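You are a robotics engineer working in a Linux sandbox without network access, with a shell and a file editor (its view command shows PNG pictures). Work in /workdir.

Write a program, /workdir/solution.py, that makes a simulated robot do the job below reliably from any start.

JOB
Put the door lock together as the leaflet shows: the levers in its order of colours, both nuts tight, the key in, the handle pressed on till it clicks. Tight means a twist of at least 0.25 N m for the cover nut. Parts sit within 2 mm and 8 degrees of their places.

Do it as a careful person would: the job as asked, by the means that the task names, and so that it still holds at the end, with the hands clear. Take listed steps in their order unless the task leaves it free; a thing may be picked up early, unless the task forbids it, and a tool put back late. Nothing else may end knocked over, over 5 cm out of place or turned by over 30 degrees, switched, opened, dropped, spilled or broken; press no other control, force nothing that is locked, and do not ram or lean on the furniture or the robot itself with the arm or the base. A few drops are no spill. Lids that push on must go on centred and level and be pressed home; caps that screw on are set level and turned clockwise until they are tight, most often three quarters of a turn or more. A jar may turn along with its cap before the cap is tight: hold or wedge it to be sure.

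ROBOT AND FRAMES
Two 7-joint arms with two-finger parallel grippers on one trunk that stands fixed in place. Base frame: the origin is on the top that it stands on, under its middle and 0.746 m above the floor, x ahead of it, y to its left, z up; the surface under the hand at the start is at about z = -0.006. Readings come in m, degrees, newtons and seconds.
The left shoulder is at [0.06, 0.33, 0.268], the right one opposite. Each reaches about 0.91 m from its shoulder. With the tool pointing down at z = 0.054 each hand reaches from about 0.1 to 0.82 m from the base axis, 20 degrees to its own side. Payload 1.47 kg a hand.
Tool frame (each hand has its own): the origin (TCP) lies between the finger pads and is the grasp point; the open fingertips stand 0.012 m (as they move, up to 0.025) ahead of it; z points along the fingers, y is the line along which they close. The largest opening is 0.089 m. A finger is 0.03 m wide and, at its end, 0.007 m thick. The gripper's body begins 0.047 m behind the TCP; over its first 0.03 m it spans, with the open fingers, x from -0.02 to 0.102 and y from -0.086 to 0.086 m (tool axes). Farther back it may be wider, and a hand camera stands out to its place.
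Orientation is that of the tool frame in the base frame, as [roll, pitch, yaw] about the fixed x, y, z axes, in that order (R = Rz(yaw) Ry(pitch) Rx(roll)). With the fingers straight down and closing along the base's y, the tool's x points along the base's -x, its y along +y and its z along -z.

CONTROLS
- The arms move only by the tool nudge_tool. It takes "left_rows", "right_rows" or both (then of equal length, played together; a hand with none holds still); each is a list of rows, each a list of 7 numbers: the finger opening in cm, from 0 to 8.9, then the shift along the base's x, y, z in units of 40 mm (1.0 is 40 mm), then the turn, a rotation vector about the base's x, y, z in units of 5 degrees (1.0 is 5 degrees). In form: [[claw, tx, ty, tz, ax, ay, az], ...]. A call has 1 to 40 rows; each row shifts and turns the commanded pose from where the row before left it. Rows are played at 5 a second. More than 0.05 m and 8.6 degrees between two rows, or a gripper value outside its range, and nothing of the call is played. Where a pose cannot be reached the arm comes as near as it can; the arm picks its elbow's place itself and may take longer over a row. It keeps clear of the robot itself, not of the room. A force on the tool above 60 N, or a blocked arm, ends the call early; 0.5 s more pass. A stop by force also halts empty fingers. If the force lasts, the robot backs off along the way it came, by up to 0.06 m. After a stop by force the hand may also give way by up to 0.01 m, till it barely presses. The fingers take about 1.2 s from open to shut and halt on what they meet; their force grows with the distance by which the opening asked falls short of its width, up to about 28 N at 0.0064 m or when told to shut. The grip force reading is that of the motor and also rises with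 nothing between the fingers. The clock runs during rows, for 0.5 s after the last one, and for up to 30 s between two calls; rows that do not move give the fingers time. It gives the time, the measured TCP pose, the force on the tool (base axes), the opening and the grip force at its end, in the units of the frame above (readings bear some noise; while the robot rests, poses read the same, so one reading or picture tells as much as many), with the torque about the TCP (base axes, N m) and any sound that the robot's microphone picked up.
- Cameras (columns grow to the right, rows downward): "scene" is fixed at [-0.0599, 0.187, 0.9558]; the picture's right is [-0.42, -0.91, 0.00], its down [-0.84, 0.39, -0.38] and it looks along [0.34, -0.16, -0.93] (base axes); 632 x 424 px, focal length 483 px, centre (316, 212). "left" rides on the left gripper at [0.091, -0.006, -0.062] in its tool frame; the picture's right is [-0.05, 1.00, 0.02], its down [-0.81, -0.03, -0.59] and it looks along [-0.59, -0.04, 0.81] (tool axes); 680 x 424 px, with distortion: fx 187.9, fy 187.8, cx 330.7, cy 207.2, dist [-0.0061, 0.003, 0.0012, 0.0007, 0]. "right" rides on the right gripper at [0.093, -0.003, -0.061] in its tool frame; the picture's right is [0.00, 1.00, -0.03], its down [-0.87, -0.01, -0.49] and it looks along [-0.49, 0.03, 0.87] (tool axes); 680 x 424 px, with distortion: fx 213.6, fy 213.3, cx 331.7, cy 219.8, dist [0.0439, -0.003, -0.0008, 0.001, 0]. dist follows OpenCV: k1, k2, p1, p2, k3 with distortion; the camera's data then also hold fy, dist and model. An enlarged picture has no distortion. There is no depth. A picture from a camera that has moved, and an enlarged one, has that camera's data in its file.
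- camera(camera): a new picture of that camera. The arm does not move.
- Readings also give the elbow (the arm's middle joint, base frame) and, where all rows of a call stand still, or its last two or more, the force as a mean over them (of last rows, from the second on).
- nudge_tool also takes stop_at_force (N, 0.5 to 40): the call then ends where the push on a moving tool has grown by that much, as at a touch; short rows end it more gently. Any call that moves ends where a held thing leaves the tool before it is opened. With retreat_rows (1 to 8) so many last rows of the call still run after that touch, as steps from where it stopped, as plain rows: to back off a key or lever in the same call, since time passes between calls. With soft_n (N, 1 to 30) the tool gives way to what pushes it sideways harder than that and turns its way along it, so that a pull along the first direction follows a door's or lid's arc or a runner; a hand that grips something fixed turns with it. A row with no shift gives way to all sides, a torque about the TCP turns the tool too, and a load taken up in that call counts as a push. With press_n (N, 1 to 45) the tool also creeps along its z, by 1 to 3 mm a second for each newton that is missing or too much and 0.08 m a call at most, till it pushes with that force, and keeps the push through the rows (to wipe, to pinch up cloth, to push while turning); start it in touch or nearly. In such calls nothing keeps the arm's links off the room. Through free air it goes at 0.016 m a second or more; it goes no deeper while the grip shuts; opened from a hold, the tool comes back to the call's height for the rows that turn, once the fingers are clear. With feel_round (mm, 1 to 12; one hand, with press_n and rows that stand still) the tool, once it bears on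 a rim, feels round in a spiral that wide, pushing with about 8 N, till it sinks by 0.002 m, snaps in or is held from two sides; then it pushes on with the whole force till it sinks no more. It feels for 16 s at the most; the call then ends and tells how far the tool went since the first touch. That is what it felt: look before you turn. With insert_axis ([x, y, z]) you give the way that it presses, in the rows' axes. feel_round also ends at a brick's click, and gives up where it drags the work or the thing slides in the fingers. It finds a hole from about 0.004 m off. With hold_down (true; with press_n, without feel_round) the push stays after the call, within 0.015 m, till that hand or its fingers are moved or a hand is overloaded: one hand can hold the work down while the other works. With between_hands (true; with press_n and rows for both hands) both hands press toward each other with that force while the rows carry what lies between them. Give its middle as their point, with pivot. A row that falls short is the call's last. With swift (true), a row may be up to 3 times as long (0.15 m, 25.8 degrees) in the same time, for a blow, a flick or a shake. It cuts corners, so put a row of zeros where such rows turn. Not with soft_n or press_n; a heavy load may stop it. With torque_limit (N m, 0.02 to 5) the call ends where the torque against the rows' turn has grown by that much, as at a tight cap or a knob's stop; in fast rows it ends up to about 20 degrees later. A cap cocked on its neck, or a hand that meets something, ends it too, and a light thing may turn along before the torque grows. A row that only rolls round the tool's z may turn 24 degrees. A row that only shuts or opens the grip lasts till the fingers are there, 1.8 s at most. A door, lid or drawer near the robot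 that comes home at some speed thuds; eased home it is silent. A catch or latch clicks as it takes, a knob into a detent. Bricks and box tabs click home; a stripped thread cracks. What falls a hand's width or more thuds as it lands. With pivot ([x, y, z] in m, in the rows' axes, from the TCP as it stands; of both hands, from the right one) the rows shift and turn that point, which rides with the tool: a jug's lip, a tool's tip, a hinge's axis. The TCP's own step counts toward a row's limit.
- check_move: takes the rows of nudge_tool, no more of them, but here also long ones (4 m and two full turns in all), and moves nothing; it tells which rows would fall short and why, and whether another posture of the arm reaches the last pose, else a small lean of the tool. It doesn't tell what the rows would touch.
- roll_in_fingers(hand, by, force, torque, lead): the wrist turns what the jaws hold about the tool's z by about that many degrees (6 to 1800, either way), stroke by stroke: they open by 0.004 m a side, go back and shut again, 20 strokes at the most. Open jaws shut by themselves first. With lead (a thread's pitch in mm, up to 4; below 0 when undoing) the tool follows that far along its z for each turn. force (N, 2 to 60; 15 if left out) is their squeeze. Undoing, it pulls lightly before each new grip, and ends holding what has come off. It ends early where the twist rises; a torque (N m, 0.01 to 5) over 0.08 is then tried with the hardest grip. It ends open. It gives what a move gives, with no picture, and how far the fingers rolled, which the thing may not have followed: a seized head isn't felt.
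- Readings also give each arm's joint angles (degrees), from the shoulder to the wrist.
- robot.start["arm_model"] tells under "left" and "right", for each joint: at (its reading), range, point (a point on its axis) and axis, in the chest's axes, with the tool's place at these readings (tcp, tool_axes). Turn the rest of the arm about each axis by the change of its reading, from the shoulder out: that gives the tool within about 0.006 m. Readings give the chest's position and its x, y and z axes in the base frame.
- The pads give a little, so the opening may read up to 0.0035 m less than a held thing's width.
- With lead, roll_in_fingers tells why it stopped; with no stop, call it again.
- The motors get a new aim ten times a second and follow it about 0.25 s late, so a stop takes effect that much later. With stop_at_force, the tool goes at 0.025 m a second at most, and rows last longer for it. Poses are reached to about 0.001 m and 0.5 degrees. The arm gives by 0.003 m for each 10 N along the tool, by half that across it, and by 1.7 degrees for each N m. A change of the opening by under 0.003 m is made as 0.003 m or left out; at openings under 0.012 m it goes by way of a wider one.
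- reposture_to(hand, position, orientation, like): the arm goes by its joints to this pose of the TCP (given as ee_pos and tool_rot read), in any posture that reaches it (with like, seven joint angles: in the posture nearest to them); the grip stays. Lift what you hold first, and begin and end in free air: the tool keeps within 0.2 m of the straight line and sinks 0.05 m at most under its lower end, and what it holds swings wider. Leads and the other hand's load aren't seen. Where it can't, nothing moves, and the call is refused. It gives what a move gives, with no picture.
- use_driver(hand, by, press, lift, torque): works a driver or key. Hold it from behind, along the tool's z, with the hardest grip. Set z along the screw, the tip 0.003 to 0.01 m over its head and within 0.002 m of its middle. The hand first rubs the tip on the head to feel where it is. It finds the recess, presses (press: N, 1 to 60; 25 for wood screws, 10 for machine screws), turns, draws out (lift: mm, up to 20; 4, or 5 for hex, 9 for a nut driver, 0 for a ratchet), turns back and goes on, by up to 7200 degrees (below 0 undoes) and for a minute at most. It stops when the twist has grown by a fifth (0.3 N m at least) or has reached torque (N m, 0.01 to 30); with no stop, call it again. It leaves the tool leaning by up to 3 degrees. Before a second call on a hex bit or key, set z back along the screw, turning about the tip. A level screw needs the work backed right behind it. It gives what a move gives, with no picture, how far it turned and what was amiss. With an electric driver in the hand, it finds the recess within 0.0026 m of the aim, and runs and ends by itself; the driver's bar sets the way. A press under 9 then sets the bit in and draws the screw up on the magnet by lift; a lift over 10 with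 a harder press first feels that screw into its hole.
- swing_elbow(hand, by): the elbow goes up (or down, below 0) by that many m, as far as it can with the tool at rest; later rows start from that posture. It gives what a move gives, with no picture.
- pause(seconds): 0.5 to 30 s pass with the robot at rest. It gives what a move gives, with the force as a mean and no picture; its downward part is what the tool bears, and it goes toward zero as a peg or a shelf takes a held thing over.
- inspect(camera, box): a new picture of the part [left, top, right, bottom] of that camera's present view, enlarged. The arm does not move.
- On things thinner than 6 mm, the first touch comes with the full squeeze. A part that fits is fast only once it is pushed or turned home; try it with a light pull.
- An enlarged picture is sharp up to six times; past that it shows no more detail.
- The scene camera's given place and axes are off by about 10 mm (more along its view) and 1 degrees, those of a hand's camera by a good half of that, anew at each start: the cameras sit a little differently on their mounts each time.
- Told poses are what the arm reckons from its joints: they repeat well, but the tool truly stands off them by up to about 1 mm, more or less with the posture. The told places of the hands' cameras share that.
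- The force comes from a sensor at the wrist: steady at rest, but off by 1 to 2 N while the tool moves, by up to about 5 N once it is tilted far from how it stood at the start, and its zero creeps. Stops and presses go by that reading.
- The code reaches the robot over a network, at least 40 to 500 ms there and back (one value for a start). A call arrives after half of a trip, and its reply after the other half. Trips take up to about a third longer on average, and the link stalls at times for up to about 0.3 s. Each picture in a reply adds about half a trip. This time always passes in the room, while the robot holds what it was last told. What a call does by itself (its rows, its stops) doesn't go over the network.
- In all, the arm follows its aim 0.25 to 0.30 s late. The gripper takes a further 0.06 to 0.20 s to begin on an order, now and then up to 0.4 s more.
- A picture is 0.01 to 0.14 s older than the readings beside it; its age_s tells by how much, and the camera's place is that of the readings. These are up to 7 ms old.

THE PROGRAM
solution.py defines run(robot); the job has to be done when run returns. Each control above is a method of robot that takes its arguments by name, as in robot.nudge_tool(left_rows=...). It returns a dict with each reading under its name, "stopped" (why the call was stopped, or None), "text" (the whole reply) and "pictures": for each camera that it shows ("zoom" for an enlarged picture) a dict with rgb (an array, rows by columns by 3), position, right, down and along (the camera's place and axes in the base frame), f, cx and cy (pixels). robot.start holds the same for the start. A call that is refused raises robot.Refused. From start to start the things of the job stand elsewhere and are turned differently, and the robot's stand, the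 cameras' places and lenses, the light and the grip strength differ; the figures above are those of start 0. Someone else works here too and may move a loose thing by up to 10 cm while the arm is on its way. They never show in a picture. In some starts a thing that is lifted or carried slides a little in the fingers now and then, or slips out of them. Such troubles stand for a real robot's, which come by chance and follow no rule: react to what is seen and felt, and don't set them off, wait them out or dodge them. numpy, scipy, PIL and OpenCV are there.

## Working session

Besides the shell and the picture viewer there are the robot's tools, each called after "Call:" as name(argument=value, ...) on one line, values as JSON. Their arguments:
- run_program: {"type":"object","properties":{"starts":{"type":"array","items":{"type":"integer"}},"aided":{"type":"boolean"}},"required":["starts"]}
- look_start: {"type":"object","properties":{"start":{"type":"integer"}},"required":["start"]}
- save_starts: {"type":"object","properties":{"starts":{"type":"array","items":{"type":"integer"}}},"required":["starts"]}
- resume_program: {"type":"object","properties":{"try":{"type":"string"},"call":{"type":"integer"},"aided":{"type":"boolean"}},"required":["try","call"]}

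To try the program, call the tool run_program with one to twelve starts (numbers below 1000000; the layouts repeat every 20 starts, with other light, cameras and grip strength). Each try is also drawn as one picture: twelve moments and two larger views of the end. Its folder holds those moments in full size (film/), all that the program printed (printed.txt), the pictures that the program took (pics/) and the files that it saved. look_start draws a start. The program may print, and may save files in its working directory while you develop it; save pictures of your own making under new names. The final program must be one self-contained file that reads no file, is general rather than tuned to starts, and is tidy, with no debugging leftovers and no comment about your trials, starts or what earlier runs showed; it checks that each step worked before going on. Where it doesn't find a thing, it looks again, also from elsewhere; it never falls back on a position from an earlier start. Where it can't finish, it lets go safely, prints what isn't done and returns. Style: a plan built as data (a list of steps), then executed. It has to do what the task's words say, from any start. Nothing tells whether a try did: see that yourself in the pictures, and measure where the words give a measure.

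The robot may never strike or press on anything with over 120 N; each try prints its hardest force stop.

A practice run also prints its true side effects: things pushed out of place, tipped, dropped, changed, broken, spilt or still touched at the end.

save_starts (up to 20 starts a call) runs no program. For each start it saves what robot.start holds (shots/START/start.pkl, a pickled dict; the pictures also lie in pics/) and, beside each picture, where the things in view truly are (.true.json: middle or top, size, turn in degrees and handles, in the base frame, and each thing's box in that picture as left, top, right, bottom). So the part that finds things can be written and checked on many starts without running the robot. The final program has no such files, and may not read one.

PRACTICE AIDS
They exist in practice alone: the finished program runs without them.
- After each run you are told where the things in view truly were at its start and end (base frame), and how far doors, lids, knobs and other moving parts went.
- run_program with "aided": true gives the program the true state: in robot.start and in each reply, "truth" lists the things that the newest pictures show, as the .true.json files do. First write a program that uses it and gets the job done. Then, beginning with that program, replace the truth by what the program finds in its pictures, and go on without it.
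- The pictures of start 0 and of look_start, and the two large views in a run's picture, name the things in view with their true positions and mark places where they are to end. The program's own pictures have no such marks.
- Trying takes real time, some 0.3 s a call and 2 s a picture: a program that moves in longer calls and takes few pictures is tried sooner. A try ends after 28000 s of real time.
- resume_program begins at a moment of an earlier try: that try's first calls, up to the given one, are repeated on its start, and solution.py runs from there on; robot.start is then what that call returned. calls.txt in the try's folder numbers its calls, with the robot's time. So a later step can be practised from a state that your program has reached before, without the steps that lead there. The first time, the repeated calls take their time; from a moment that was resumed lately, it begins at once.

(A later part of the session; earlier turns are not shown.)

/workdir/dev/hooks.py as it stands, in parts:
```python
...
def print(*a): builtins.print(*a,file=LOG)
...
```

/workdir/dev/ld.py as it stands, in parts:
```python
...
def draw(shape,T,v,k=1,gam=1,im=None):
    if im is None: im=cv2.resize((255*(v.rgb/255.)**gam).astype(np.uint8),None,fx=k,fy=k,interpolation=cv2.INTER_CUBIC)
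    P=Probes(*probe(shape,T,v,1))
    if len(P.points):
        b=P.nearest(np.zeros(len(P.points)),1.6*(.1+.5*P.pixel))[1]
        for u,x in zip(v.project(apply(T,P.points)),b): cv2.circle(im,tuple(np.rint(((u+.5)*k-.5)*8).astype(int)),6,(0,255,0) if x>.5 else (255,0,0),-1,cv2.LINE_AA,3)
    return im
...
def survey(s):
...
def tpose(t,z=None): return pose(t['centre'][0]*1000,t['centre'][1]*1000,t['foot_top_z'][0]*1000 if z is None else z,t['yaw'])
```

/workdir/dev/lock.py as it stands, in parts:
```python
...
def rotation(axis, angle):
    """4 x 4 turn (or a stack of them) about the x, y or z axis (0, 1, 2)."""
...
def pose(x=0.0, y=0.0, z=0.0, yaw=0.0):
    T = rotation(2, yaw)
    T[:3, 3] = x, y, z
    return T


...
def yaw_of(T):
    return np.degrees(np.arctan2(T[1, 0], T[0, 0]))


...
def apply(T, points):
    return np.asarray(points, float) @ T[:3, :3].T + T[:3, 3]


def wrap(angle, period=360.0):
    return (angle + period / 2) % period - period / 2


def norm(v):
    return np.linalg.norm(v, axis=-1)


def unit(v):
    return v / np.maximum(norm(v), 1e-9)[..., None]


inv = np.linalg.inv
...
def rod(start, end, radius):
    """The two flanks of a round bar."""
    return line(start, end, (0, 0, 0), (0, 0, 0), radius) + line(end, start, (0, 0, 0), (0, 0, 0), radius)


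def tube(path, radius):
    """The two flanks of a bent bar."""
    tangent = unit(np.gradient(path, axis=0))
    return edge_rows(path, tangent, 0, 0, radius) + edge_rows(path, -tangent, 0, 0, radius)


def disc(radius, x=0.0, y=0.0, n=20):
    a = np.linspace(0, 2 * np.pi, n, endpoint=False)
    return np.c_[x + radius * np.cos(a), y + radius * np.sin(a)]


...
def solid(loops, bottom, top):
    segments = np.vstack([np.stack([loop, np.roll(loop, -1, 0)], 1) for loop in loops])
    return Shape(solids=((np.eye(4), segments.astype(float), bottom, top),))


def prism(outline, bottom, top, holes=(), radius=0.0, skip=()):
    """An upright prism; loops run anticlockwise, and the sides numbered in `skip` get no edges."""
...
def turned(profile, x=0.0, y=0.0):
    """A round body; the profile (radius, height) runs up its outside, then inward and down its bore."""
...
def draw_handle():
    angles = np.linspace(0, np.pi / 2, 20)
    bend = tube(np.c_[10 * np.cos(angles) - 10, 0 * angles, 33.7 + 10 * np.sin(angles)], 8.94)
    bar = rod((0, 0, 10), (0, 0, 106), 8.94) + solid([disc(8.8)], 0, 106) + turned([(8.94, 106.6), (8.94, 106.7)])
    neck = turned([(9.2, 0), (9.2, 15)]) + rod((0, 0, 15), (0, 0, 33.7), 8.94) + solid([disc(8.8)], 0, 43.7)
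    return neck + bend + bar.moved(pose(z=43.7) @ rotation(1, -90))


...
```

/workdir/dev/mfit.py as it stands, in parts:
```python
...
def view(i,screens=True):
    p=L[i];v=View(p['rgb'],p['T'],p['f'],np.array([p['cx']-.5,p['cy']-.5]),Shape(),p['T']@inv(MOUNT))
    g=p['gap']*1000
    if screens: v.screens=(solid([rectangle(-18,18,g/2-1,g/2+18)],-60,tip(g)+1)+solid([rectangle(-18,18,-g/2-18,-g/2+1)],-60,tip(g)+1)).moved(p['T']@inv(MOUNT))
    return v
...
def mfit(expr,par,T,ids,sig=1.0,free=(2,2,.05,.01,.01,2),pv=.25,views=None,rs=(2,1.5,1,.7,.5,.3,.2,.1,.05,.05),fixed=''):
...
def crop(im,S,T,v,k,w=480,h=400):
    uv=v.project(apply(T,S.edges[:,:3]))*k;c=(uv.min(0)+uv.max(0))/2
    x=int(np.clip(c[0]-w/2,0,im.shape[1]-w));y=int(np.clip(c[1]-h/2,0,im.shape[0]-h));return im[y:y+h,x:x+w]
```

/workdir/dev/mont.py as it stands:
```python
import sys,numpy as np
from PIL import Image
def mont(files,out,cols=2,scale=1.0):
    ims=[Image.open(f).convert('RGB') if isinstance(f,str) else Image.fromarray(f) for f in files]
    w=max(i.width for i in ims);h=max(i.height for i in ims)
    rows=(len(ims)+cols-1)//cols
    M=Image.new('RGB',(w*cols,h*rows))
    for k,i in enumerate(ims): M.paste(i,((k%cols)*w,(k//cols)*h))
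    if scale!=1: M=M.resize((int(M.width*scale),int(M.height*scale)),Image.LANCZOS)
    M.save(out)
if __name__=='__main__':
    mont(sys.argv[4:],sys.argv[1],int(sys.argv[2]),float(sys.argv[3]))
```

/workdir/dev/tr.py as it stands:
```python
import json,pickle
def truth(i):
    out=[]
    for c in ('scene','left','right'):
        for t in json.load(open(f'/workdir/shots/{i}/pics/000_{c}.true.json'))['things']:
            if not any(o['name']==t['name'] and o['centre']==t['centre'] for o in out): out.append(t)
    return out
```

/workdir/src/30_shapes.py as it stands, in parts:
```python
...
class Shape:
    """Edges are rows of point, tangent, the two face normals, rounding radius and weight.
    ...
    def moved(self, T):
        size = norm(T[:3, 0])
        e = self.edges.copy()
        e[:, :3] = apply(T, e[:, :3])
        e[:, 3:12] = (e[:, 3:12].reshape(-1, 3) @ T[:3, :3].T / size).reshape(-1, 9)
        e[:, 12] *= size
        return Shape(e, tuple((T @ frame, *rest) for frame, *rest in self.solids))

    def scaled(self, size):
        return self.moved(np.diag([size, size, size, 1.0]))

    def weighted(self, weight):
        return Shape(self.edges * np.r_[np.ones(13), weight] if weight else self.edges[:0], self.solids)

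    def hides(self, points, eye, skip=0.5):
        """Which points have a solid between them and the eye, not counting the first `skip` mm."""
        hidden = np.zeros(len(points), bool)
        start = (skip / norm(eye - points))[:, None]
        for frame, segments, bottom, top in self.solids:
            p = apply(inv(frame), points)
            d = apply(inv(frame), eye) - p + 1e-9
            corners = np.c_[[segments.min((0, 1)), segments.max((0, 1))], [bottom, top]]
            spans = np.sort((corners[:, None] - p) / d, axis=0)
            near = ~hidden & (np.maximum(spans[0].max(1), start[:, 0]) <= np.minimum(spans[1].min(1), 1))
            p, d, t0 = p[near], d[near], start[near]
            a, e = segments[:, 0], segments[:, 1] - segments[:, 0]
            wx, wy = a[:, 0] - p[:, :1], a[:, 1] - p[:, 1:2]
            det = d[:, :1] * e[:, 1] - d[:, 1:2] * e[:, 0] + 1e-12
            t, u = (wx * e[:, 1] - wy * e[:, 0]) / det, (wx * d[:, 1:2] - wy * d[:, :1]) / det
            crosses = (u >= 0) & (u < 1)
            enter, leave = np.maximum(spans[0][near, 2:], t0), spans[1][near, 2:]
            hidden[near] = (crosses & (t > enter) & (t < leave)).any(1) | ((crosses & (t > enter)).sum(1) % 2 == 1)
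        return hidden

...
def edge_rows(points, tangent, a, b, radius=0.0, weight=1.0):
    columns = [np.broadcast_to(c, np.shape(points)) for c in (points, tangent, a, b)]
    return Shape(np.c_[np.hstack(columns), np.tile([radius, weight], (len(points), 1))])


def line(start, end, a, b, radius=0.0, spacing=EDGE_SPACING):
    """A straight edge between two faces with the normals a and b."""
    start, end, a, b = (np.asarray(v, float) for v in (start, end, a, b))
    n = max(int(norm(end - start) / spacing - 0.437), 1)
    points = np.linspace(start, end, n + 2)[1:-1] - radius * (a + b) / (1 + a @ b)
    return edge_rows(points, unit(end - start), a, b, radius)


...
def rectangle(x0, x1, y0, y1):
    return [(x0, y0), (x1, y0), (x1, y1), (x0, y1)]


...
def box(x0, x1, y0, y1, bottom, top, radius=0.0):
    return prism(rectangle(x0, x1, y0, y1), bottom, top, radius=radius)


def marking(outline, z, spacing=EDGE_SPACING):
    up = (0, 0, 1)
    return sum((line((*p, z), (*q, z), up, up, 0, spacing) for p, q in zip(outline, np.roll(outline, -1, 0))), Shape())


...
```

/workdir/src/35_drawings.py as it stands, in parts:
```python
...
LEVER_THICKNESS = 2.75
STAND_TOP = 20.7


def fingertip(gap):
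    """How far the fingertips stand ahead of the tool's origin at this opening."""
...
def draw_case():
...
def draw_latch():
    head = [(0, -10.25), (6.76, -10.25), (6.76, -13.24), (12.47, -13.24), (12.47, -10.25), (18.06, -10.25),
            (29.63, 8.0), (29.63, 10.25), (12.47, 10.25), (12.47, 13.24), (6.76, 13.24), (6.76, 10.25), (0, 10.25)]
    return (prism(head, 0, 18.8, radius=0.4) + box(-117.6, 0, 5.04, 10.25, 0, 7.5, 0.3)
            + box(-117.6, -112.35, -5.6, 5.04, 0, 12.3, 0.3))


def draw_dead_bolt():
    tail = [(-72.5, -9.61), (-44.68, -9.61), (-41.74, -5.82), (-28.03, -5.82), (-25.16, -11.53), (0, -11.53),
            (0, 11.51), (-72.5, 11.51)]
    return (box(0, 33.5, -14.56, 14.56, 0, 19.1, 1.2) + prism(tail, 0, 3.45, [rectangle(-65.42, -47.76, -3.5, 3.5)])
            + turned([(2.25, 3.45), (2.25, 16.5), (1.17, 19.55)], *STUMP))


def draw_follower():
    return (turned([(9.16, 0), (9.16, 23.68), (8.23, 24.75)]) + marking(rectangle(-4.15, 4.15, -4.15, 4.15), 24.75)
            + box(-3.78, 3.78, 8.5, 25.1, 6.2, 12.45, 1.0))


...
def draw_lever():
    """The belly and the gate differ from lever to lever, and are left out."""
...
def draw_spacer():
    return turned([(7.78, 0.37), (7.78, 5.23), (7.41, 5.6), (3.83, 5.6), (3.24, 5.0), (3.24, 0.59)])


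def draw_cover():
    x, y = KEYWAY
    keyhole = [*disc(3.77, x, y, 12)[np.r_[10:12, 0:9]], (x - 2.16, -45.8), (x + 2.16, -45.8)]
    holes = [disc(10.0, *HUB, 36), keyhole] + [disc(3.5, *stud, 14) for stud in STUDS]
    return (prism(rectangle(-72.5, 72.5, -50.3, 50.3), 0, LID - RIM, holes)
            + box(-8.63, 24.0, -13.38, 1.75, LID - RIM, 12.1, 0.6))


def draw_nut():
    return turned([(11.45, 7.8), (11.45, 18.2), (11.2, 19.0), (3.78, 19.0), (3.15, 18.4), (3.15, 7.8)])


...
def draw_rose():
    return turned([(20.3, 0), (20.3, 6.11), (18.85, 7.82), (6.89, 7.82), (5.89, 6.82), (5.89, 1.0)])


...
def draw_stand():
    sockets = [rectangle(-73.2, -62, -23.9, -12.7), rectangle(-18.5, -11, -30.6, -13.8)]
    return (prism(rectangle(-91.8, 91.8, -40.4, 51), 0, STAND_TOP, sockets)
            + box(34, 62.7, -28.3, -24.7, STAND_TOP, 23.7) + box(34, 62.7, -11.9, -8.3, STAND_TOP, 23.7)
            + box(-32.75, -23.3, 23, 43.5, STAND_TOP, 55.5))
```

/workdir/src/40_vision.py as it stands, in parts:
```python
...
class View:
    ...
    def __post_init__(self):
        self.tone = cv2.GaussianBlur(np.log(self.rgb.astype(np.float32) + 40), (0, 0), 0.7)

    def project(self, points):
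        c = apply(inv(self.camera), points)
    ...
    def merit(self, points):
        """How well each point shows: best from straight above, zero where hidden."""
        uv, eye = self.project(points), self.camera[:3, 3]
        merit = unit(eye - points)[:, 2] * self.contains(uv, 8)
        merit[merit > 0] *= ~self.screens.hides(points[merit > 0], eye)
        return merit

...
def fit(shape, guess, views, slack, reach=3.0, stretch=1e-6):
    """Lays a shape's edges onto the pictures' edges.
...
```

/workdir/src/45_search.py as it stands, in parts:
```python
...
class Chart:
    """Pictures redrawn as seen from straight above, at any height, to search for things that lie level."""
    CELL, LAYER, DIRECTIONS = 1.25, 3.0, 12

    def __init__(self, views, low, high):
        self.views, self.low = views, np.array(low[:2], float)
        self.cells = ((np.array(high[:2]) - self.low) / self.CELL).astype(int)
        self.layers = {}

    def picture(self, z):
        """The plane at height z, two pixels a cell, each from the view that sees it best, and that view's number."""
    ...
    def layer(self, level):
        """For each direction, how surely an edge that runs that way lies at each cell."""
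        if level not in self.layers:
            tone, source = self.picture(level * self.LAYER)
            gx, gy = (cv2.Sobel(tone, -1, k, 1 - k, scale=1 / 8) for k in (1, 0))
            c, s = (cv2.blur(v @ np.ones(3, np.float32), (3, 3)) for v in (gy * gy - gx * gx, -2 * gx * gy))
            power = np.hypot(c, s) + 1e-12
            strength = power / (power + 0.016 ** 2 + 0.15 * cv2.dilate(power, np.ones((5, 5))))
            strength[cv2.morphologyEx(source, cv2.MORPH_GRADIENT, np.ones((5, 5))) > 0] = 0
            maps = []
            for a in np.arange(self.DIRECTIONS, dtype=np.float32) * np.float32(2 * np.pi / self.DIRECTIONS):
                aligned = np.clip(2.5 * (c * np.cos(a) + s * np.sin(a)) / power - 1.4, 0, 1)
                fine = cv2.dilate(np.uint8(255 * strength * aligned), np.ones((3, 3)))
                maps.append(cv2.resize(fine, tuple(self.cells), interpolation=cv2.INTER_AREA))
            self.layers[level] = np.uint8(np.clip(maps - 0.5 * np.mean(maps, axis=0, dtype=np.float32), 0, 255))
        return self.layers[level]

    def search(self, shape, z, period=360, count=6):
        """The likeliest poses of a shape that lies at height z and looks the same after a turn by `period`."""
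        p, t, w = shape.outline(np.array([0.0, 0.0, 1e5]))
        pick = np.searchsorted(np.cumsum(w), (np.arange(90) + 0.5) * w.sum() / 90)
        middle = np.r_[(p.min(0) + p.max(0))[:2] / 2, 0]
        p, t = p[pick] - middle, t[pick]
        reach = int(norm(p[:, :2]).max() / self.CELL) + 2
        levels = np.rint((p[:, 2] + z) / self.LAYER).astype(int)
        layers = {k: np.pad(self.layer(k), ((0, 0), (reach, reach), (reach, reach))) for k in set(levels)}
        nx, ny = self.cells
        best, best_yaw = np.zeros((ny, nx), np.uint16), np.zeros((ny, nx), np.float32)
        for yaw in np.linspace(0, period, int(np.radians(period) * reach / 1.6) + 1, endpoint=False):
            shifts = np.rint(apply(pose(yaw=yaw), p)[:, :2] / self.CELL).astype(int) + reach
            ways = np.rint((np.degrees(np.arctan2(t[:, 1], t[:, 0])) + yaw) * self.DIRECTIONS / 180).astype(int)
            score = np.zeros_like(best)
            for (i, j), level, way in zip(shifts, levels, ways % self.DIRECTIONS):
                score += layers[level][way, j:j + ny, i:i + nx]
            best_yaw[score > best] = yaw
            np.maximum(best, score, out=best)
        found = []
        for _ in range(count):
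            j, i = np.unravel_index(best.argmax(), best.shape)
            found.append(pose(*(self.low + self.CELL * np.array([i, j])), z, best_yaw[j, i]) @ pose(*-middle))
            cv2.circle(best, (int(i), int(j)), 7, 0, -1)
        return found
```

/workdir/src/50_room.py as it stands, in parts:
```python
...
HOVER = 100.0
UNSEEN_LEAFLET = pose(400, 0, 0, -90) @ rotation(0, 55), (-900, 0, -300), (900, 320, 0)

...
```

View /workdir/dev/a.png

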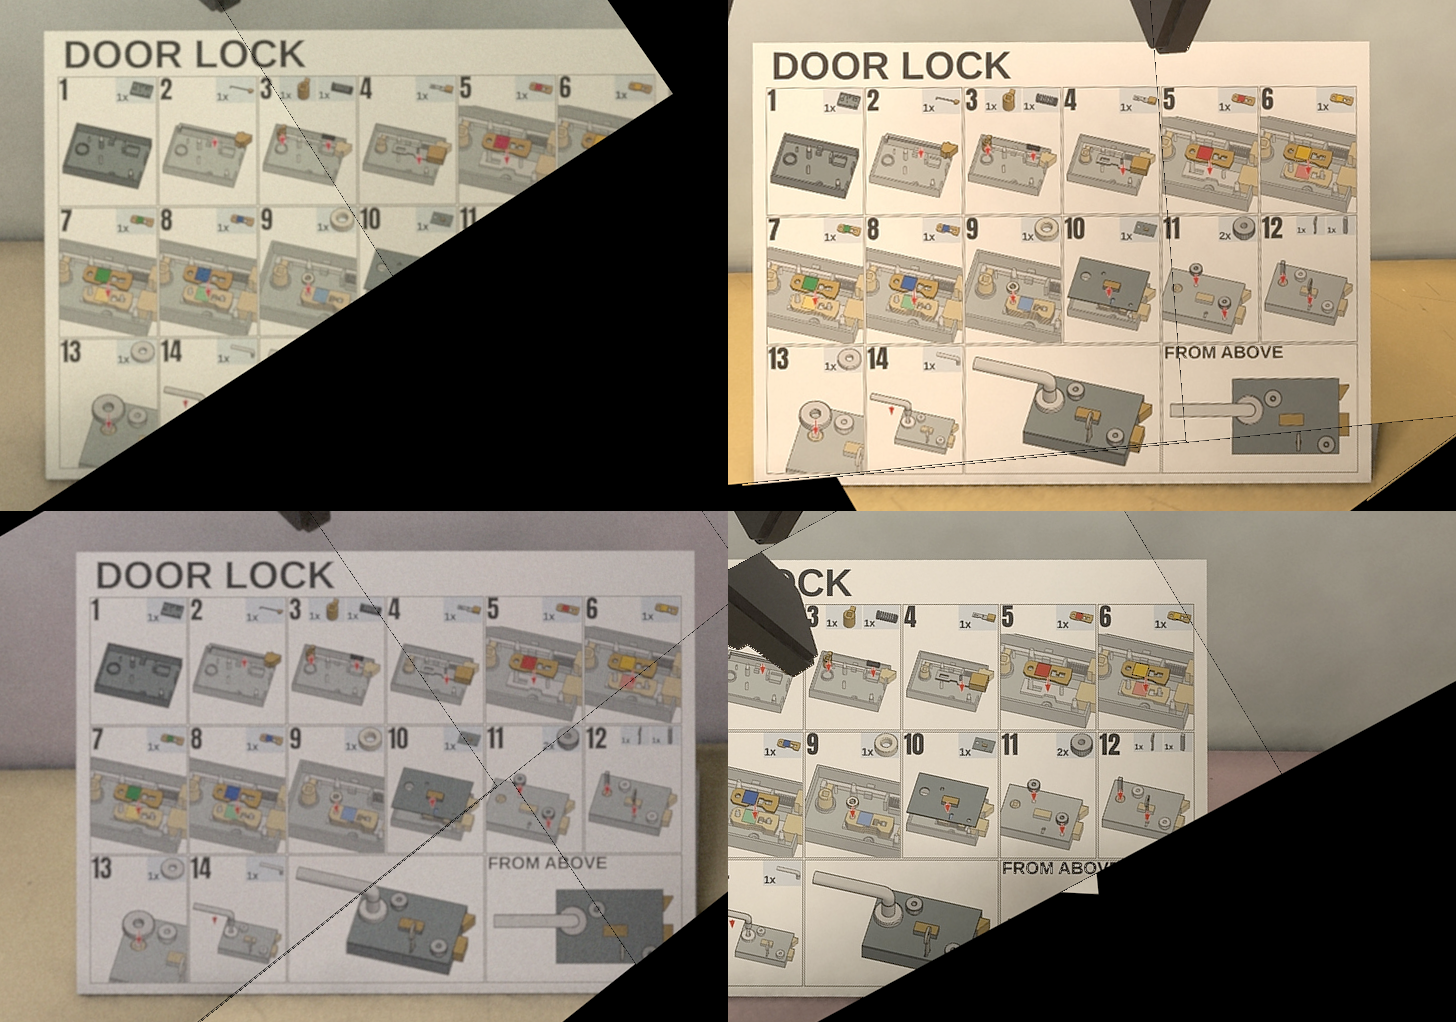

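```bash
cd /workdir && python3 - <<'P'
s=open('src/30_shapes.py').read()
s=s.replace('''    """A straight edge between two faces with the normals a and b."""''','''    """A straight edge between two faces with the normals a and b; a long one counts less for its length."""''')
s=s.replace("return edge_rows(points, unit(end - start), a, b, radius)","return edge_rows(points, unit(end - start), a, b, radius, min(1, (20 / n) ** 0.6))")
open('src/30_shapes.py','w').write(s)
s=open('src/35_drawings.py').read()
s=s.replace("+ box(-3.78, 3.78, 8.5, 25.1, 6.2, 12.45, 1.0))","+ box(-3.78, 3.78, 8.5, 25.1, 6.2, 12.45, 1.0).weighted(2))")
s+='''

def draw_leaflet():
    """The sheet, its grid of panels, and the finished lock in its last panel."""
    frames = [rectangle(-220, 220, 3.6, 320.4), rectangle(122.1, 197.9, 25.7, 80)]
    frames += [rectangle(-211.4, 211.4, 12.1, 288.2), rectangle(-211.4, 211.4, 104.3, 196.4)]
    frames += [rectangle(-141, -70.5, 12.1, 288.2), rectangle(0, 141, 104.3, 288.2), rectangle(70.5, 211.4, 12.1, 288.2)]
    return sum((marking(frame, 0, 3.0) for frame in frames), Shape()).moved(LEAFLET_SLOPE)
'''
s=s.replace("STAND_TOP = 20.7\n","STAND_TOP = 20.7\nLEAFLET_SLOPE = rotation(0, 60)\nLEAFLET_LABELS = (103.6, 240.3), (173.9, 240.3), (-178.6, 147.9), (-108.4, 147.9)\n")
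open('src/35_drawings.py','w').write(s)
s=open('src/45_search.py').read()
s=s.replace("CELL, LAYER, DIRECTIONS = 1.25, 3.0, 12","DIRECTIONS = 12").replace("low, high):\n        self.views, self.low = views, np.array(low[:2], float)","low, high, cell=1.25):\n        self.views, self.low, self.cell, self.pitch = views, np.array(low[:2], float), cell, 2.4 * cell").replace("self.CELL","self.cell").replace("self.LAYER","self.pitch")
s=s.replace('''            found.append(pose(*(self.low + self.cell * np.array([i, j])), z, best_yaw[j, i]) @ pose(*-middle))
''','''            spot = pose(*(self.low + self.cell * np.array([i, j])), z, best_yaw[j, i])
            found += [spot @ pose(yaw=flip) @ pose(*-middle) for flip in (0, 180) if flip < period or not flip]
''').replace('''"""The likeliest poses of a shape that lies at height z and looks the same after a turn by `period`."""''','''"""The likeliest poses, either way round, of a shape at height z that repeats after a turn by `period`."""''')
s+='''
    def candidates(self, shape, z, period=360, count=6, height_slack=0.7, stretch=1e-6):
        """Searches for a shape, and fits each find to the pictures from the two places that see it best."""
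        stations = [list(group) for _, group in itertools.groupby(self.views, lambda view: view.station)]
        fits = []
        for guess in self.search(shape, z, period, count):
            points = apply(guess, shape.sample(30))
            best = sorted(stations, key=lambda views: -np.max([view.merit(points) for view in views], axis=0).sum())
            fits.append(fit(shape, guess, sum(best[:2], []), (2, 2, height_slack, 0.1, 0.1, 4), 2.4 * self.cell, stretch))
        return sorted(fits, key=lambda found: -found.score)
'''
s=s.replace("itertools.groupby(self.views, lambda view: view.station)","itertools.groupby(self.views, lambda view: view.station)")
open('src/45_search.py','w').write(s)
s=open('src/30_shapes.py').read()
s=s.replace('''    def hides(self''','''    def sample(self, count):
        return self.edges[np.linspace(0, len(self.edges) - 1, count).astype(int), :3]

    def hides(self''')
open('src/30_shapes.py','w').write(s)
s=open('src/40_vision.py').read()
s=s.replace("(0, 0), 0.7)\n","(0, 0), 0.7)\n        self.station = tuple(np.rint(self.camera[:3, 3] / 10))\n")
open('src/40_vision.py','w').write(s)
s=open('src/50_room.py').read()
s=s.replace("pose(400, 0, 0, -90) @ rotation(0, 55), (-900, 0, -300), (900, 320, 0)","pose(430, 0, 0, -90) @ LEAFLET_SLOPE, (-900, 0, -300), (900, 330, 0)")
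open('src/50_room.py','w').write(s)
P
./build.sh; cd dev; export OMP_NUM_THREADS=1; cat > t4.py <<'P'
from ld import *
import sys
P={'lock case':(draw_case(),0,360,(0,0),1),'lever':(draw_lever(),15,360,(22.8,0),4),'latch bolt':(draw_latch(),0,360,(-44,0),1),'dead bolt':(draw_dead_bolt(),0,360,(-19.5,0),1),'brass follower':(draw_follower(),0,360,(0,8),1),'nylon spacer':(draw_spacer(),0,0,(0,0),1),'handle rose':(draw_rose(),0,0,(0,0),1),'cover nut':(draw_nut(),0,0,(0,0),2),'lock cover':(draw_cover(),15.5,360,(0,0),1),'door key':(draw_stand(),0,360,(-14.75,-18.35),1)}
for s in map(int,sys.argv[1:]):
    V,T=survey(s);V=[v for v in V if v.d['tag']=='survey'];t0=time.time()
    z=T['lock case']['foot_top_z'][0]*1000;k=T['lock case']['size'][0]/.145
    C=Chart(V,(10,-780),(760,560),2.5)
    f=max((C.candidates(draw_case(),-5,360,5,6,.03)),key=lambda f:f.score);o=['z%.1f s%.3f %.2f'%(f.pose[2,3]-z,f.size-k,f.score)]
    S=draw_leaflet();R=C.candidates(Shape(S.edges[S.edges[:,2]<95]),z,360,5);o+=['leaf %s %.0f %.2f/%.2f'%(R[0].pose[:2,3].round(),yaw_of(R[0].pose),R[0].score,max(r.score for r in R if norm((r.pose-R[0].pose)[:3,3])>9))]
    C=Chart(V,(10,-780),(640,520))
    for n,(S,h,per,c,cnt) in P.items():
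        S=S.scaled(k);R=[]
        for f in C.candidates(S,z+h*k,per,4+2*cnt):
            ok=any(n in m and norm(apply(f.pose,(*c,0))[:2]-np.array(t['centre'][:2])*1000)<6 and (per==0 or abs(wrap(yaw_of(f.pose)-t['yaw']))<17) for m,t in T.items())
            R.append((ok,f.score,f.pose[2,3]-z))
        tr=[r for r in R if r[0]]
        o.append('%s %s%.0f/%.0f'%(n.split()[-1][:2],'' if len(tr)>=cnt else 'MISS',100*min([r[1] for r in tr]+[1]),100*max([r[1] for r in R if not r[0]])))
    print(s,'%.0fs'%(time.time()-t0),' '.join(o),flush=True)
P
python3 t4.py $(seq 20 29) > o1.txt & python3 t4.py $(seq 30 39) > o2.txt; wait; cat o1.txt o2.txt; python3 -c "
from tr import truth
for i in range(20): print(i,[(t['name'][:9],t['tilt']) for t in truth(i) if t['tilt'] and 'spring' not in t['name']],end='; ')"
```

```text
20 25s z-0.8 s-0.000 0.64 leaf [489. 108.] -88 0.52/0.51 ca 64/35 le 60/40 bo 69/46 bo 74/38 fo 66/40 sp 69/63 ro 57/30 nu 71/55 co 76/46 ke 51/32
21 24s z-0.2 s-0.001 0.67 leaf [ 345. -595.] -6 0.55/0.47 ca 67/34 le 74/42 bo 69/43 bo 78/33 fo 56/49 sp 88/56 ro 55/24 nu 69/55 co 81/51 ke 27/42
22 24s z-3.1 s0.004 0.58 leaf [ 483. -438.] -92 0.64/0.61 ca 58/34 le 72/39 bo 71/50 bo 74/36 fo 58/40 sp 72/40 ro 52/30 nu 63/56 co MISS100/40 ke MISS100/36
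23 24s z0.9 s-0.001 0.66 leaf [ 330. -571.] -5 0.56/0.56 ca 66/35 le 73/33 bo 66/41 bo 73/30 fo 65/53 sp 88/56 ro 50/26 nu 74/54 co 78/48 ke 55/37
24 22s z0.4 s-0.002 0.65 leaf [569.  40.] 85 0.66/0.58 ca 64/30 le 84/35 bo 60/41 bo 75/30 fo 63/47 sp 80/51 ro 59/28 nu 68/57 co 81/45 ke 52/31
25 23s z-0.1 s0.016 0.50 leaf [556.  21.] 97 0.85/0.84 ca 63/32 le 50/35 bo 71/44 bo 63/32 fo 72/53 sp 81/47 ro 72/26 nu 83/55 co 87/50 ke 25/43
26 24s z0.1 s0.001 0.70 leaf [512.  -4.] -95 0.77/0.46 ca 70/34 le 66/34 bo 45/43 bo 72/24 fo 74/56 sp 81/49 ro 55/26 nu 77/57 co 82/47 ke 61/41
27 24s z-3.9 s0.005 0.55 leaf [ 515. -330.] 91 0.58/0.56 ca 62/34 le 72/38 bo 73/43 bo 75/32 fo 74/57 sp 81/56 ro 57/26 nu 77/64 co 39/47 ke 68/49
28 26s z1.2 s-0.004 0.70 leaf [ 521. -334.] 86 0.60/0.57 ca 67/31 le 75/36 bo 66/48 bo 73/37 fo 66/44 sp 80/57 ro 58/23 nu 76/58 co 73/43 ke 63/42
29 24s z-2.1 s0.000 0.71 leaf [ 535. -117.] 85 0.60/0.46 ca 71/37 le 80/39 bo 74/39 bo 74/31 fo 68/45 sp 83/74 ro 64/27 nu 75/44 co 86/52 ke 63/42
30 25s z-0.2 s-0.004 0.65 leaf [492. -52.] -98 0.68/0.46 ca 63/34 le 53/34 bo 70/46 bo 74/30 fo 62/50 sp 83/52 ro 60/22 nu 59/56 co 83/56 ke 56/41
31 24s z-0.5 s-0.002 0.67 leaf [ 524. -327.] -87 0.17/0.16 ca 66/31 le 77/39 bo 77/50 bo 78/34 fo 69/44 sp 87/50 ro 59/26 nu 72/71 co 86/54 ke 63/39
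32 23s z-4.3 s0.009 0.66 leaf [527. 120.] -85 0.72/0.62 ca 61/34 le 83/35 bo 63/39 bo 68/34 fo 79/60 sp 84/56 ro 76/25 nu 82/56 co 73/52 ke 37/40
33 23s z1.6 s-0.006 0.56 leaf [565.   8.] 91 0.84/0.83 ca 64/29 le 90/35 bo 63/42 bo 77/24 fo 72/58 sp 80/44 ro 64/26 nu 77/44 co 87/51 ke 25/37
34 25s z0.5 s0.000 0.69 leaf [ 287. -572.] -180 0.09/0.08 ca 69/33 le 79/35 bo 65/41 bo 74/34 fo 69/57 sp 88/62 ro 55/27 nu 78/48 co 82/47 ke 59/40
35 24s z-0.1 s0.024 0.45 leaf [504.  57.] -86 0.77/0.44 ca 69/38 le 55/31 bo 74/49 bo 77/27 fo 69/61 sp 82/54 ro 57/31 nu 84/64 co 80/50 ke 60/39
36 23s z1.0 s-0.002 0.70 leaf [ 457. -198.] -87 0.76/0.61 ca 26/35 le 52/39 bo 82/41 bo 80/41 fo 68/55 sp 85/58 ro 60/27 nu 77/64 co 72/48 ke 66/48
37 23s z-0.9 s0.017 0.51 leaf [544.  70.] 92 0.59/0.55 ca 64/33 le 82/34 bo 59/39 bo 52/39 fo 63/49 sp 80/58 ro 62/25 nu 81/55 co 78/47 ke 56/37
38 22s z-5.0 s0.007 0.67 leaf [462. 111.] -91 0.52/0.50 ca 64/29 le 79/40 bo 69/41 bo 72/29 fo 63/45 sp 77/61 ro 59/22 nu 70/49 co 83/49 ke 57/36
39 23s z-0.2 s-0.003 0.62 leaf [489. -53.] -89 0.75/0.65 ca 62/29 le 72/41 bo 71/42 bo 68/28 fo 74/48 sp 51/58 ro 65/25 nu 83/43 co 82/47 ke 66/45
0 []; 1 []; 2 []; 3 []; 4 []; 5 []; 6 []; 7 []; 8 []; 9 []; 10 []; 11 []; 12 []; 13 []; 14 []; 15 []; 16 []; 17 []; 18 []; 19 []; 
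```

```bash
cd /workdir/dev; export OMP_NUM_THREADS=1; cat > m4.py <<'P'
from mfit import *
import ld
R=(1.5,1,.6,.4,.3,.2,.2,.1,.1,.05,.05,0,0);out=[]
for s in (25,27,34,36,37):
    V,T=ld.survey(s);k=T['lock case']['size'][0]/.145;z=T['lock case']['foot_top_z'][0]*1000
    F=ld.tpose(T['door key'],z)@pose(14.75*k,18.35*k)
    S=draw_stand().scaled(k);pts=apply(F,S.sample(40));V=[v for v in V if v.d['tag']!='cal' and (v.merit(pts)>0).sum()>15 and v.camera[1,3]<100]
    C=Chart(V,F[:2,3]-130,F[:2,3]+130);H=C.candidates(draw_handle().scaled(k),z+20.7*k,360,4)
    print(s,len(V),[round(h.score,2) for h in H],(inv(F)@H[0].pose)[:3,3])
    S2,T2,_=mfit('''(turned([(R0,0),(R0,h0)])+rod((0,0,h0),(0,0,H-b),r)+tube(np.array([(b*np.cos(a)-b,0,H-b+b*np.sin(a)) for a in np.linspace(0,np.pi/2,20)]),r)+rod((-b,0,H),(-l,0,H),r)+turned([(r,l-.1),(r,l)]).moved(pose(z=H)@rotation(1,-90))+solid([disc(r-.2)],0,l).moved(pose(z=H)@rotation(1,-90))+solid([disc(r-.2)],0,H-b)).scaled(%f)'''%k,
 'R0=9.2 h0=15 r=9 H=45 b=12 l=107',H[0].pose,None,views=V,sig=3,rs=(3,3,2.5,2,2)+R,free=(4,4,.3,.3,.3,3),pv=.5)
    v=max(V,key=lambda v:v.merit(apply(T2,S2.sample(30))).sum());out.append(crop(draw(S2,T2,v,2,.7),S2,T2,v,2,520,520))
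    for v in V: v.screens+=S2.moved(T2).weighted(0)
    F=fit(S,F,V,(2,2,.3,.1,.1,3),4).pose
    S2,T2,_=mfit('''(prism(rectangle(-l,l,-w,w2),0,H,[rectangle(a0,a1,a2,a3),rectangle(k0,k1,k2,k3)])+box(34,62.7,-28.3,-24.7,H,23.7)+box(34,62.7,-11.9,-8.3,H,23.7)+box(b0,b1,b2,b3,H,bh)+turned([(pr,H),(pr,ph)],px,py)).scaled(%f)'''%k,
 'l=91.79 w=40.41 w2=52 H=20.70 b0=-33.23 b1=-23.79 b2=23 b3=45 bh=57 a0=-73.2 a1=-62 a2=-23.9 a3=-12.7 k0=-18.5 k1=-11 k2=-30.6 k3=-13.8 pr=3.3 ph=27 px=69 py=33',F,None,views=V,sig=2,rs=(2,)+R,free=(1,1,.3,.1,.1,1),pv=.5)
    out.append(crop(draw(S2,T2,v,1.5,.7),S2,T2,v,1.5,520,520))
mont(out[:6],'a.png',3,.9)
P
python3 m4.py | grep -v scores
```

```text
25 4 [np.float64(0.45), np.float64(0.36), np.float64(0.31), np.float64(0.3), np.float64(0.28), np.float64(0.27), np.float64(0.25), np.float64(0.25)] [-18.53 -42.17  20.32]
R0=9.84 h0=14.34 r=8.39 H=40.23 b=9.49 l=107.97
l=91.51 w=40.40 w2=52.00 H=20.32 b0=-32.56 b1=-23.34 b2=25.35 b3=44.38 bh=55.59 a0=-72.95 a1=-61.84 a2=-23.68 a3=-12.74 k0=-18.44 k1=-10.94 k2=-30.06 k3=-13.99 pr=3.41 ph=24.85 px=70.37 py=33.91
27 1 [np.float64(0.51), np.float64(0.5), np.float64(0.43), np.float64(0.43), np.float64(0.37), np.float64(0.3), np.float64(0.29), np.float64(0.27)] [82.87 19.68 20.59]
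R0=8.95 h0=15.23 r=8.80 H=46.47 b=11.75 l=108.09
l=91.46 w=40.79 w2=51.38 H=21.72 b0=-32.68 b1=-23.44 b2=24.83 b3=43.67 bh=56.53 a0=-72.89 a1=-61.89 a2=-24.19 a3=-12.82 k0=-18.46 k1=-11.36 k2=-30.62 k3=-14.27 pr=2.95 ph=28.37 px=68.70 py=33.88
34 4 [np.float64(0.39), np.float64(0.35), np.float64(0.29), np.float64(0.26), np.float64(0.26), np.float64(0.25), np.float64(0.24), np.float64(0.16)] [-17.28  18.06  20.8 ]
R0=8.96 h0=13.53 r=8.82 H=43.99 b=8.57 l=107.67
l=91.92 w=40.72 w2=51.95 H=20.98 b0=-32.69 b1=-23.57 b2=23.59 b3=44.25 bh=56.49 a0=-73.25 a1=-62.37 a2=-24.16 a3=-12.94 k0=-18.24 k1=-10.69 k2=-30.53 k3=-13.97 pr=3.30 ph=27.00 px=69.00 py=33.00
36 2 [np.float64(0.62), np.float64(0.47), np.float64(0.45), np.float64(0.38), np.float64(0.37), np.float64(0.36), np.float64(0.3), np.float64(0.21)] [53.85 13.13 20.67]
R0=9.25 h0=16.67 r=8.84 H=46.50 b=10.81 l=107.71
l=92.35 w=40.57 w2=52.24 H=20.67 b0=-33.10 b1=-23.72 b2=22.34 b3=44.27 bh=56.80 a0=-73.79 a1=-63.41 a2=-24.01 a3=-12.20 k0=-18.84 k1=-11.64 k2=-30.35 k3=-14.01 pr=2.17 ph=26.92 px=68.78 py=33.48
37 2 [np.float64(0.35), np.float64(0.31), np.float64(0.29), np.float64(0.29), np.float64(0.27), np.float64(0.24), np.float64(0.23), np.float64(0.21)] [-64.8  -59.17  19.97]
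R0=10.46 h0=14.53 r=8.57 H=48.49 b=11.09 l=104.65
l=91.69 w=40.98 w2=51.02 H=21.12 b0=-32.79 b1=-23.64 b2=24.63 b3=46.31 bh=55.89 a0=-73.01 a1=-61.92 a2=-24.27 a3=-13.35 k0=-18.61 k1=-11.23 k2=-30.71 k3=-14.44 pr=3.30 ph=27.00 px=69.00 py=33.00
```

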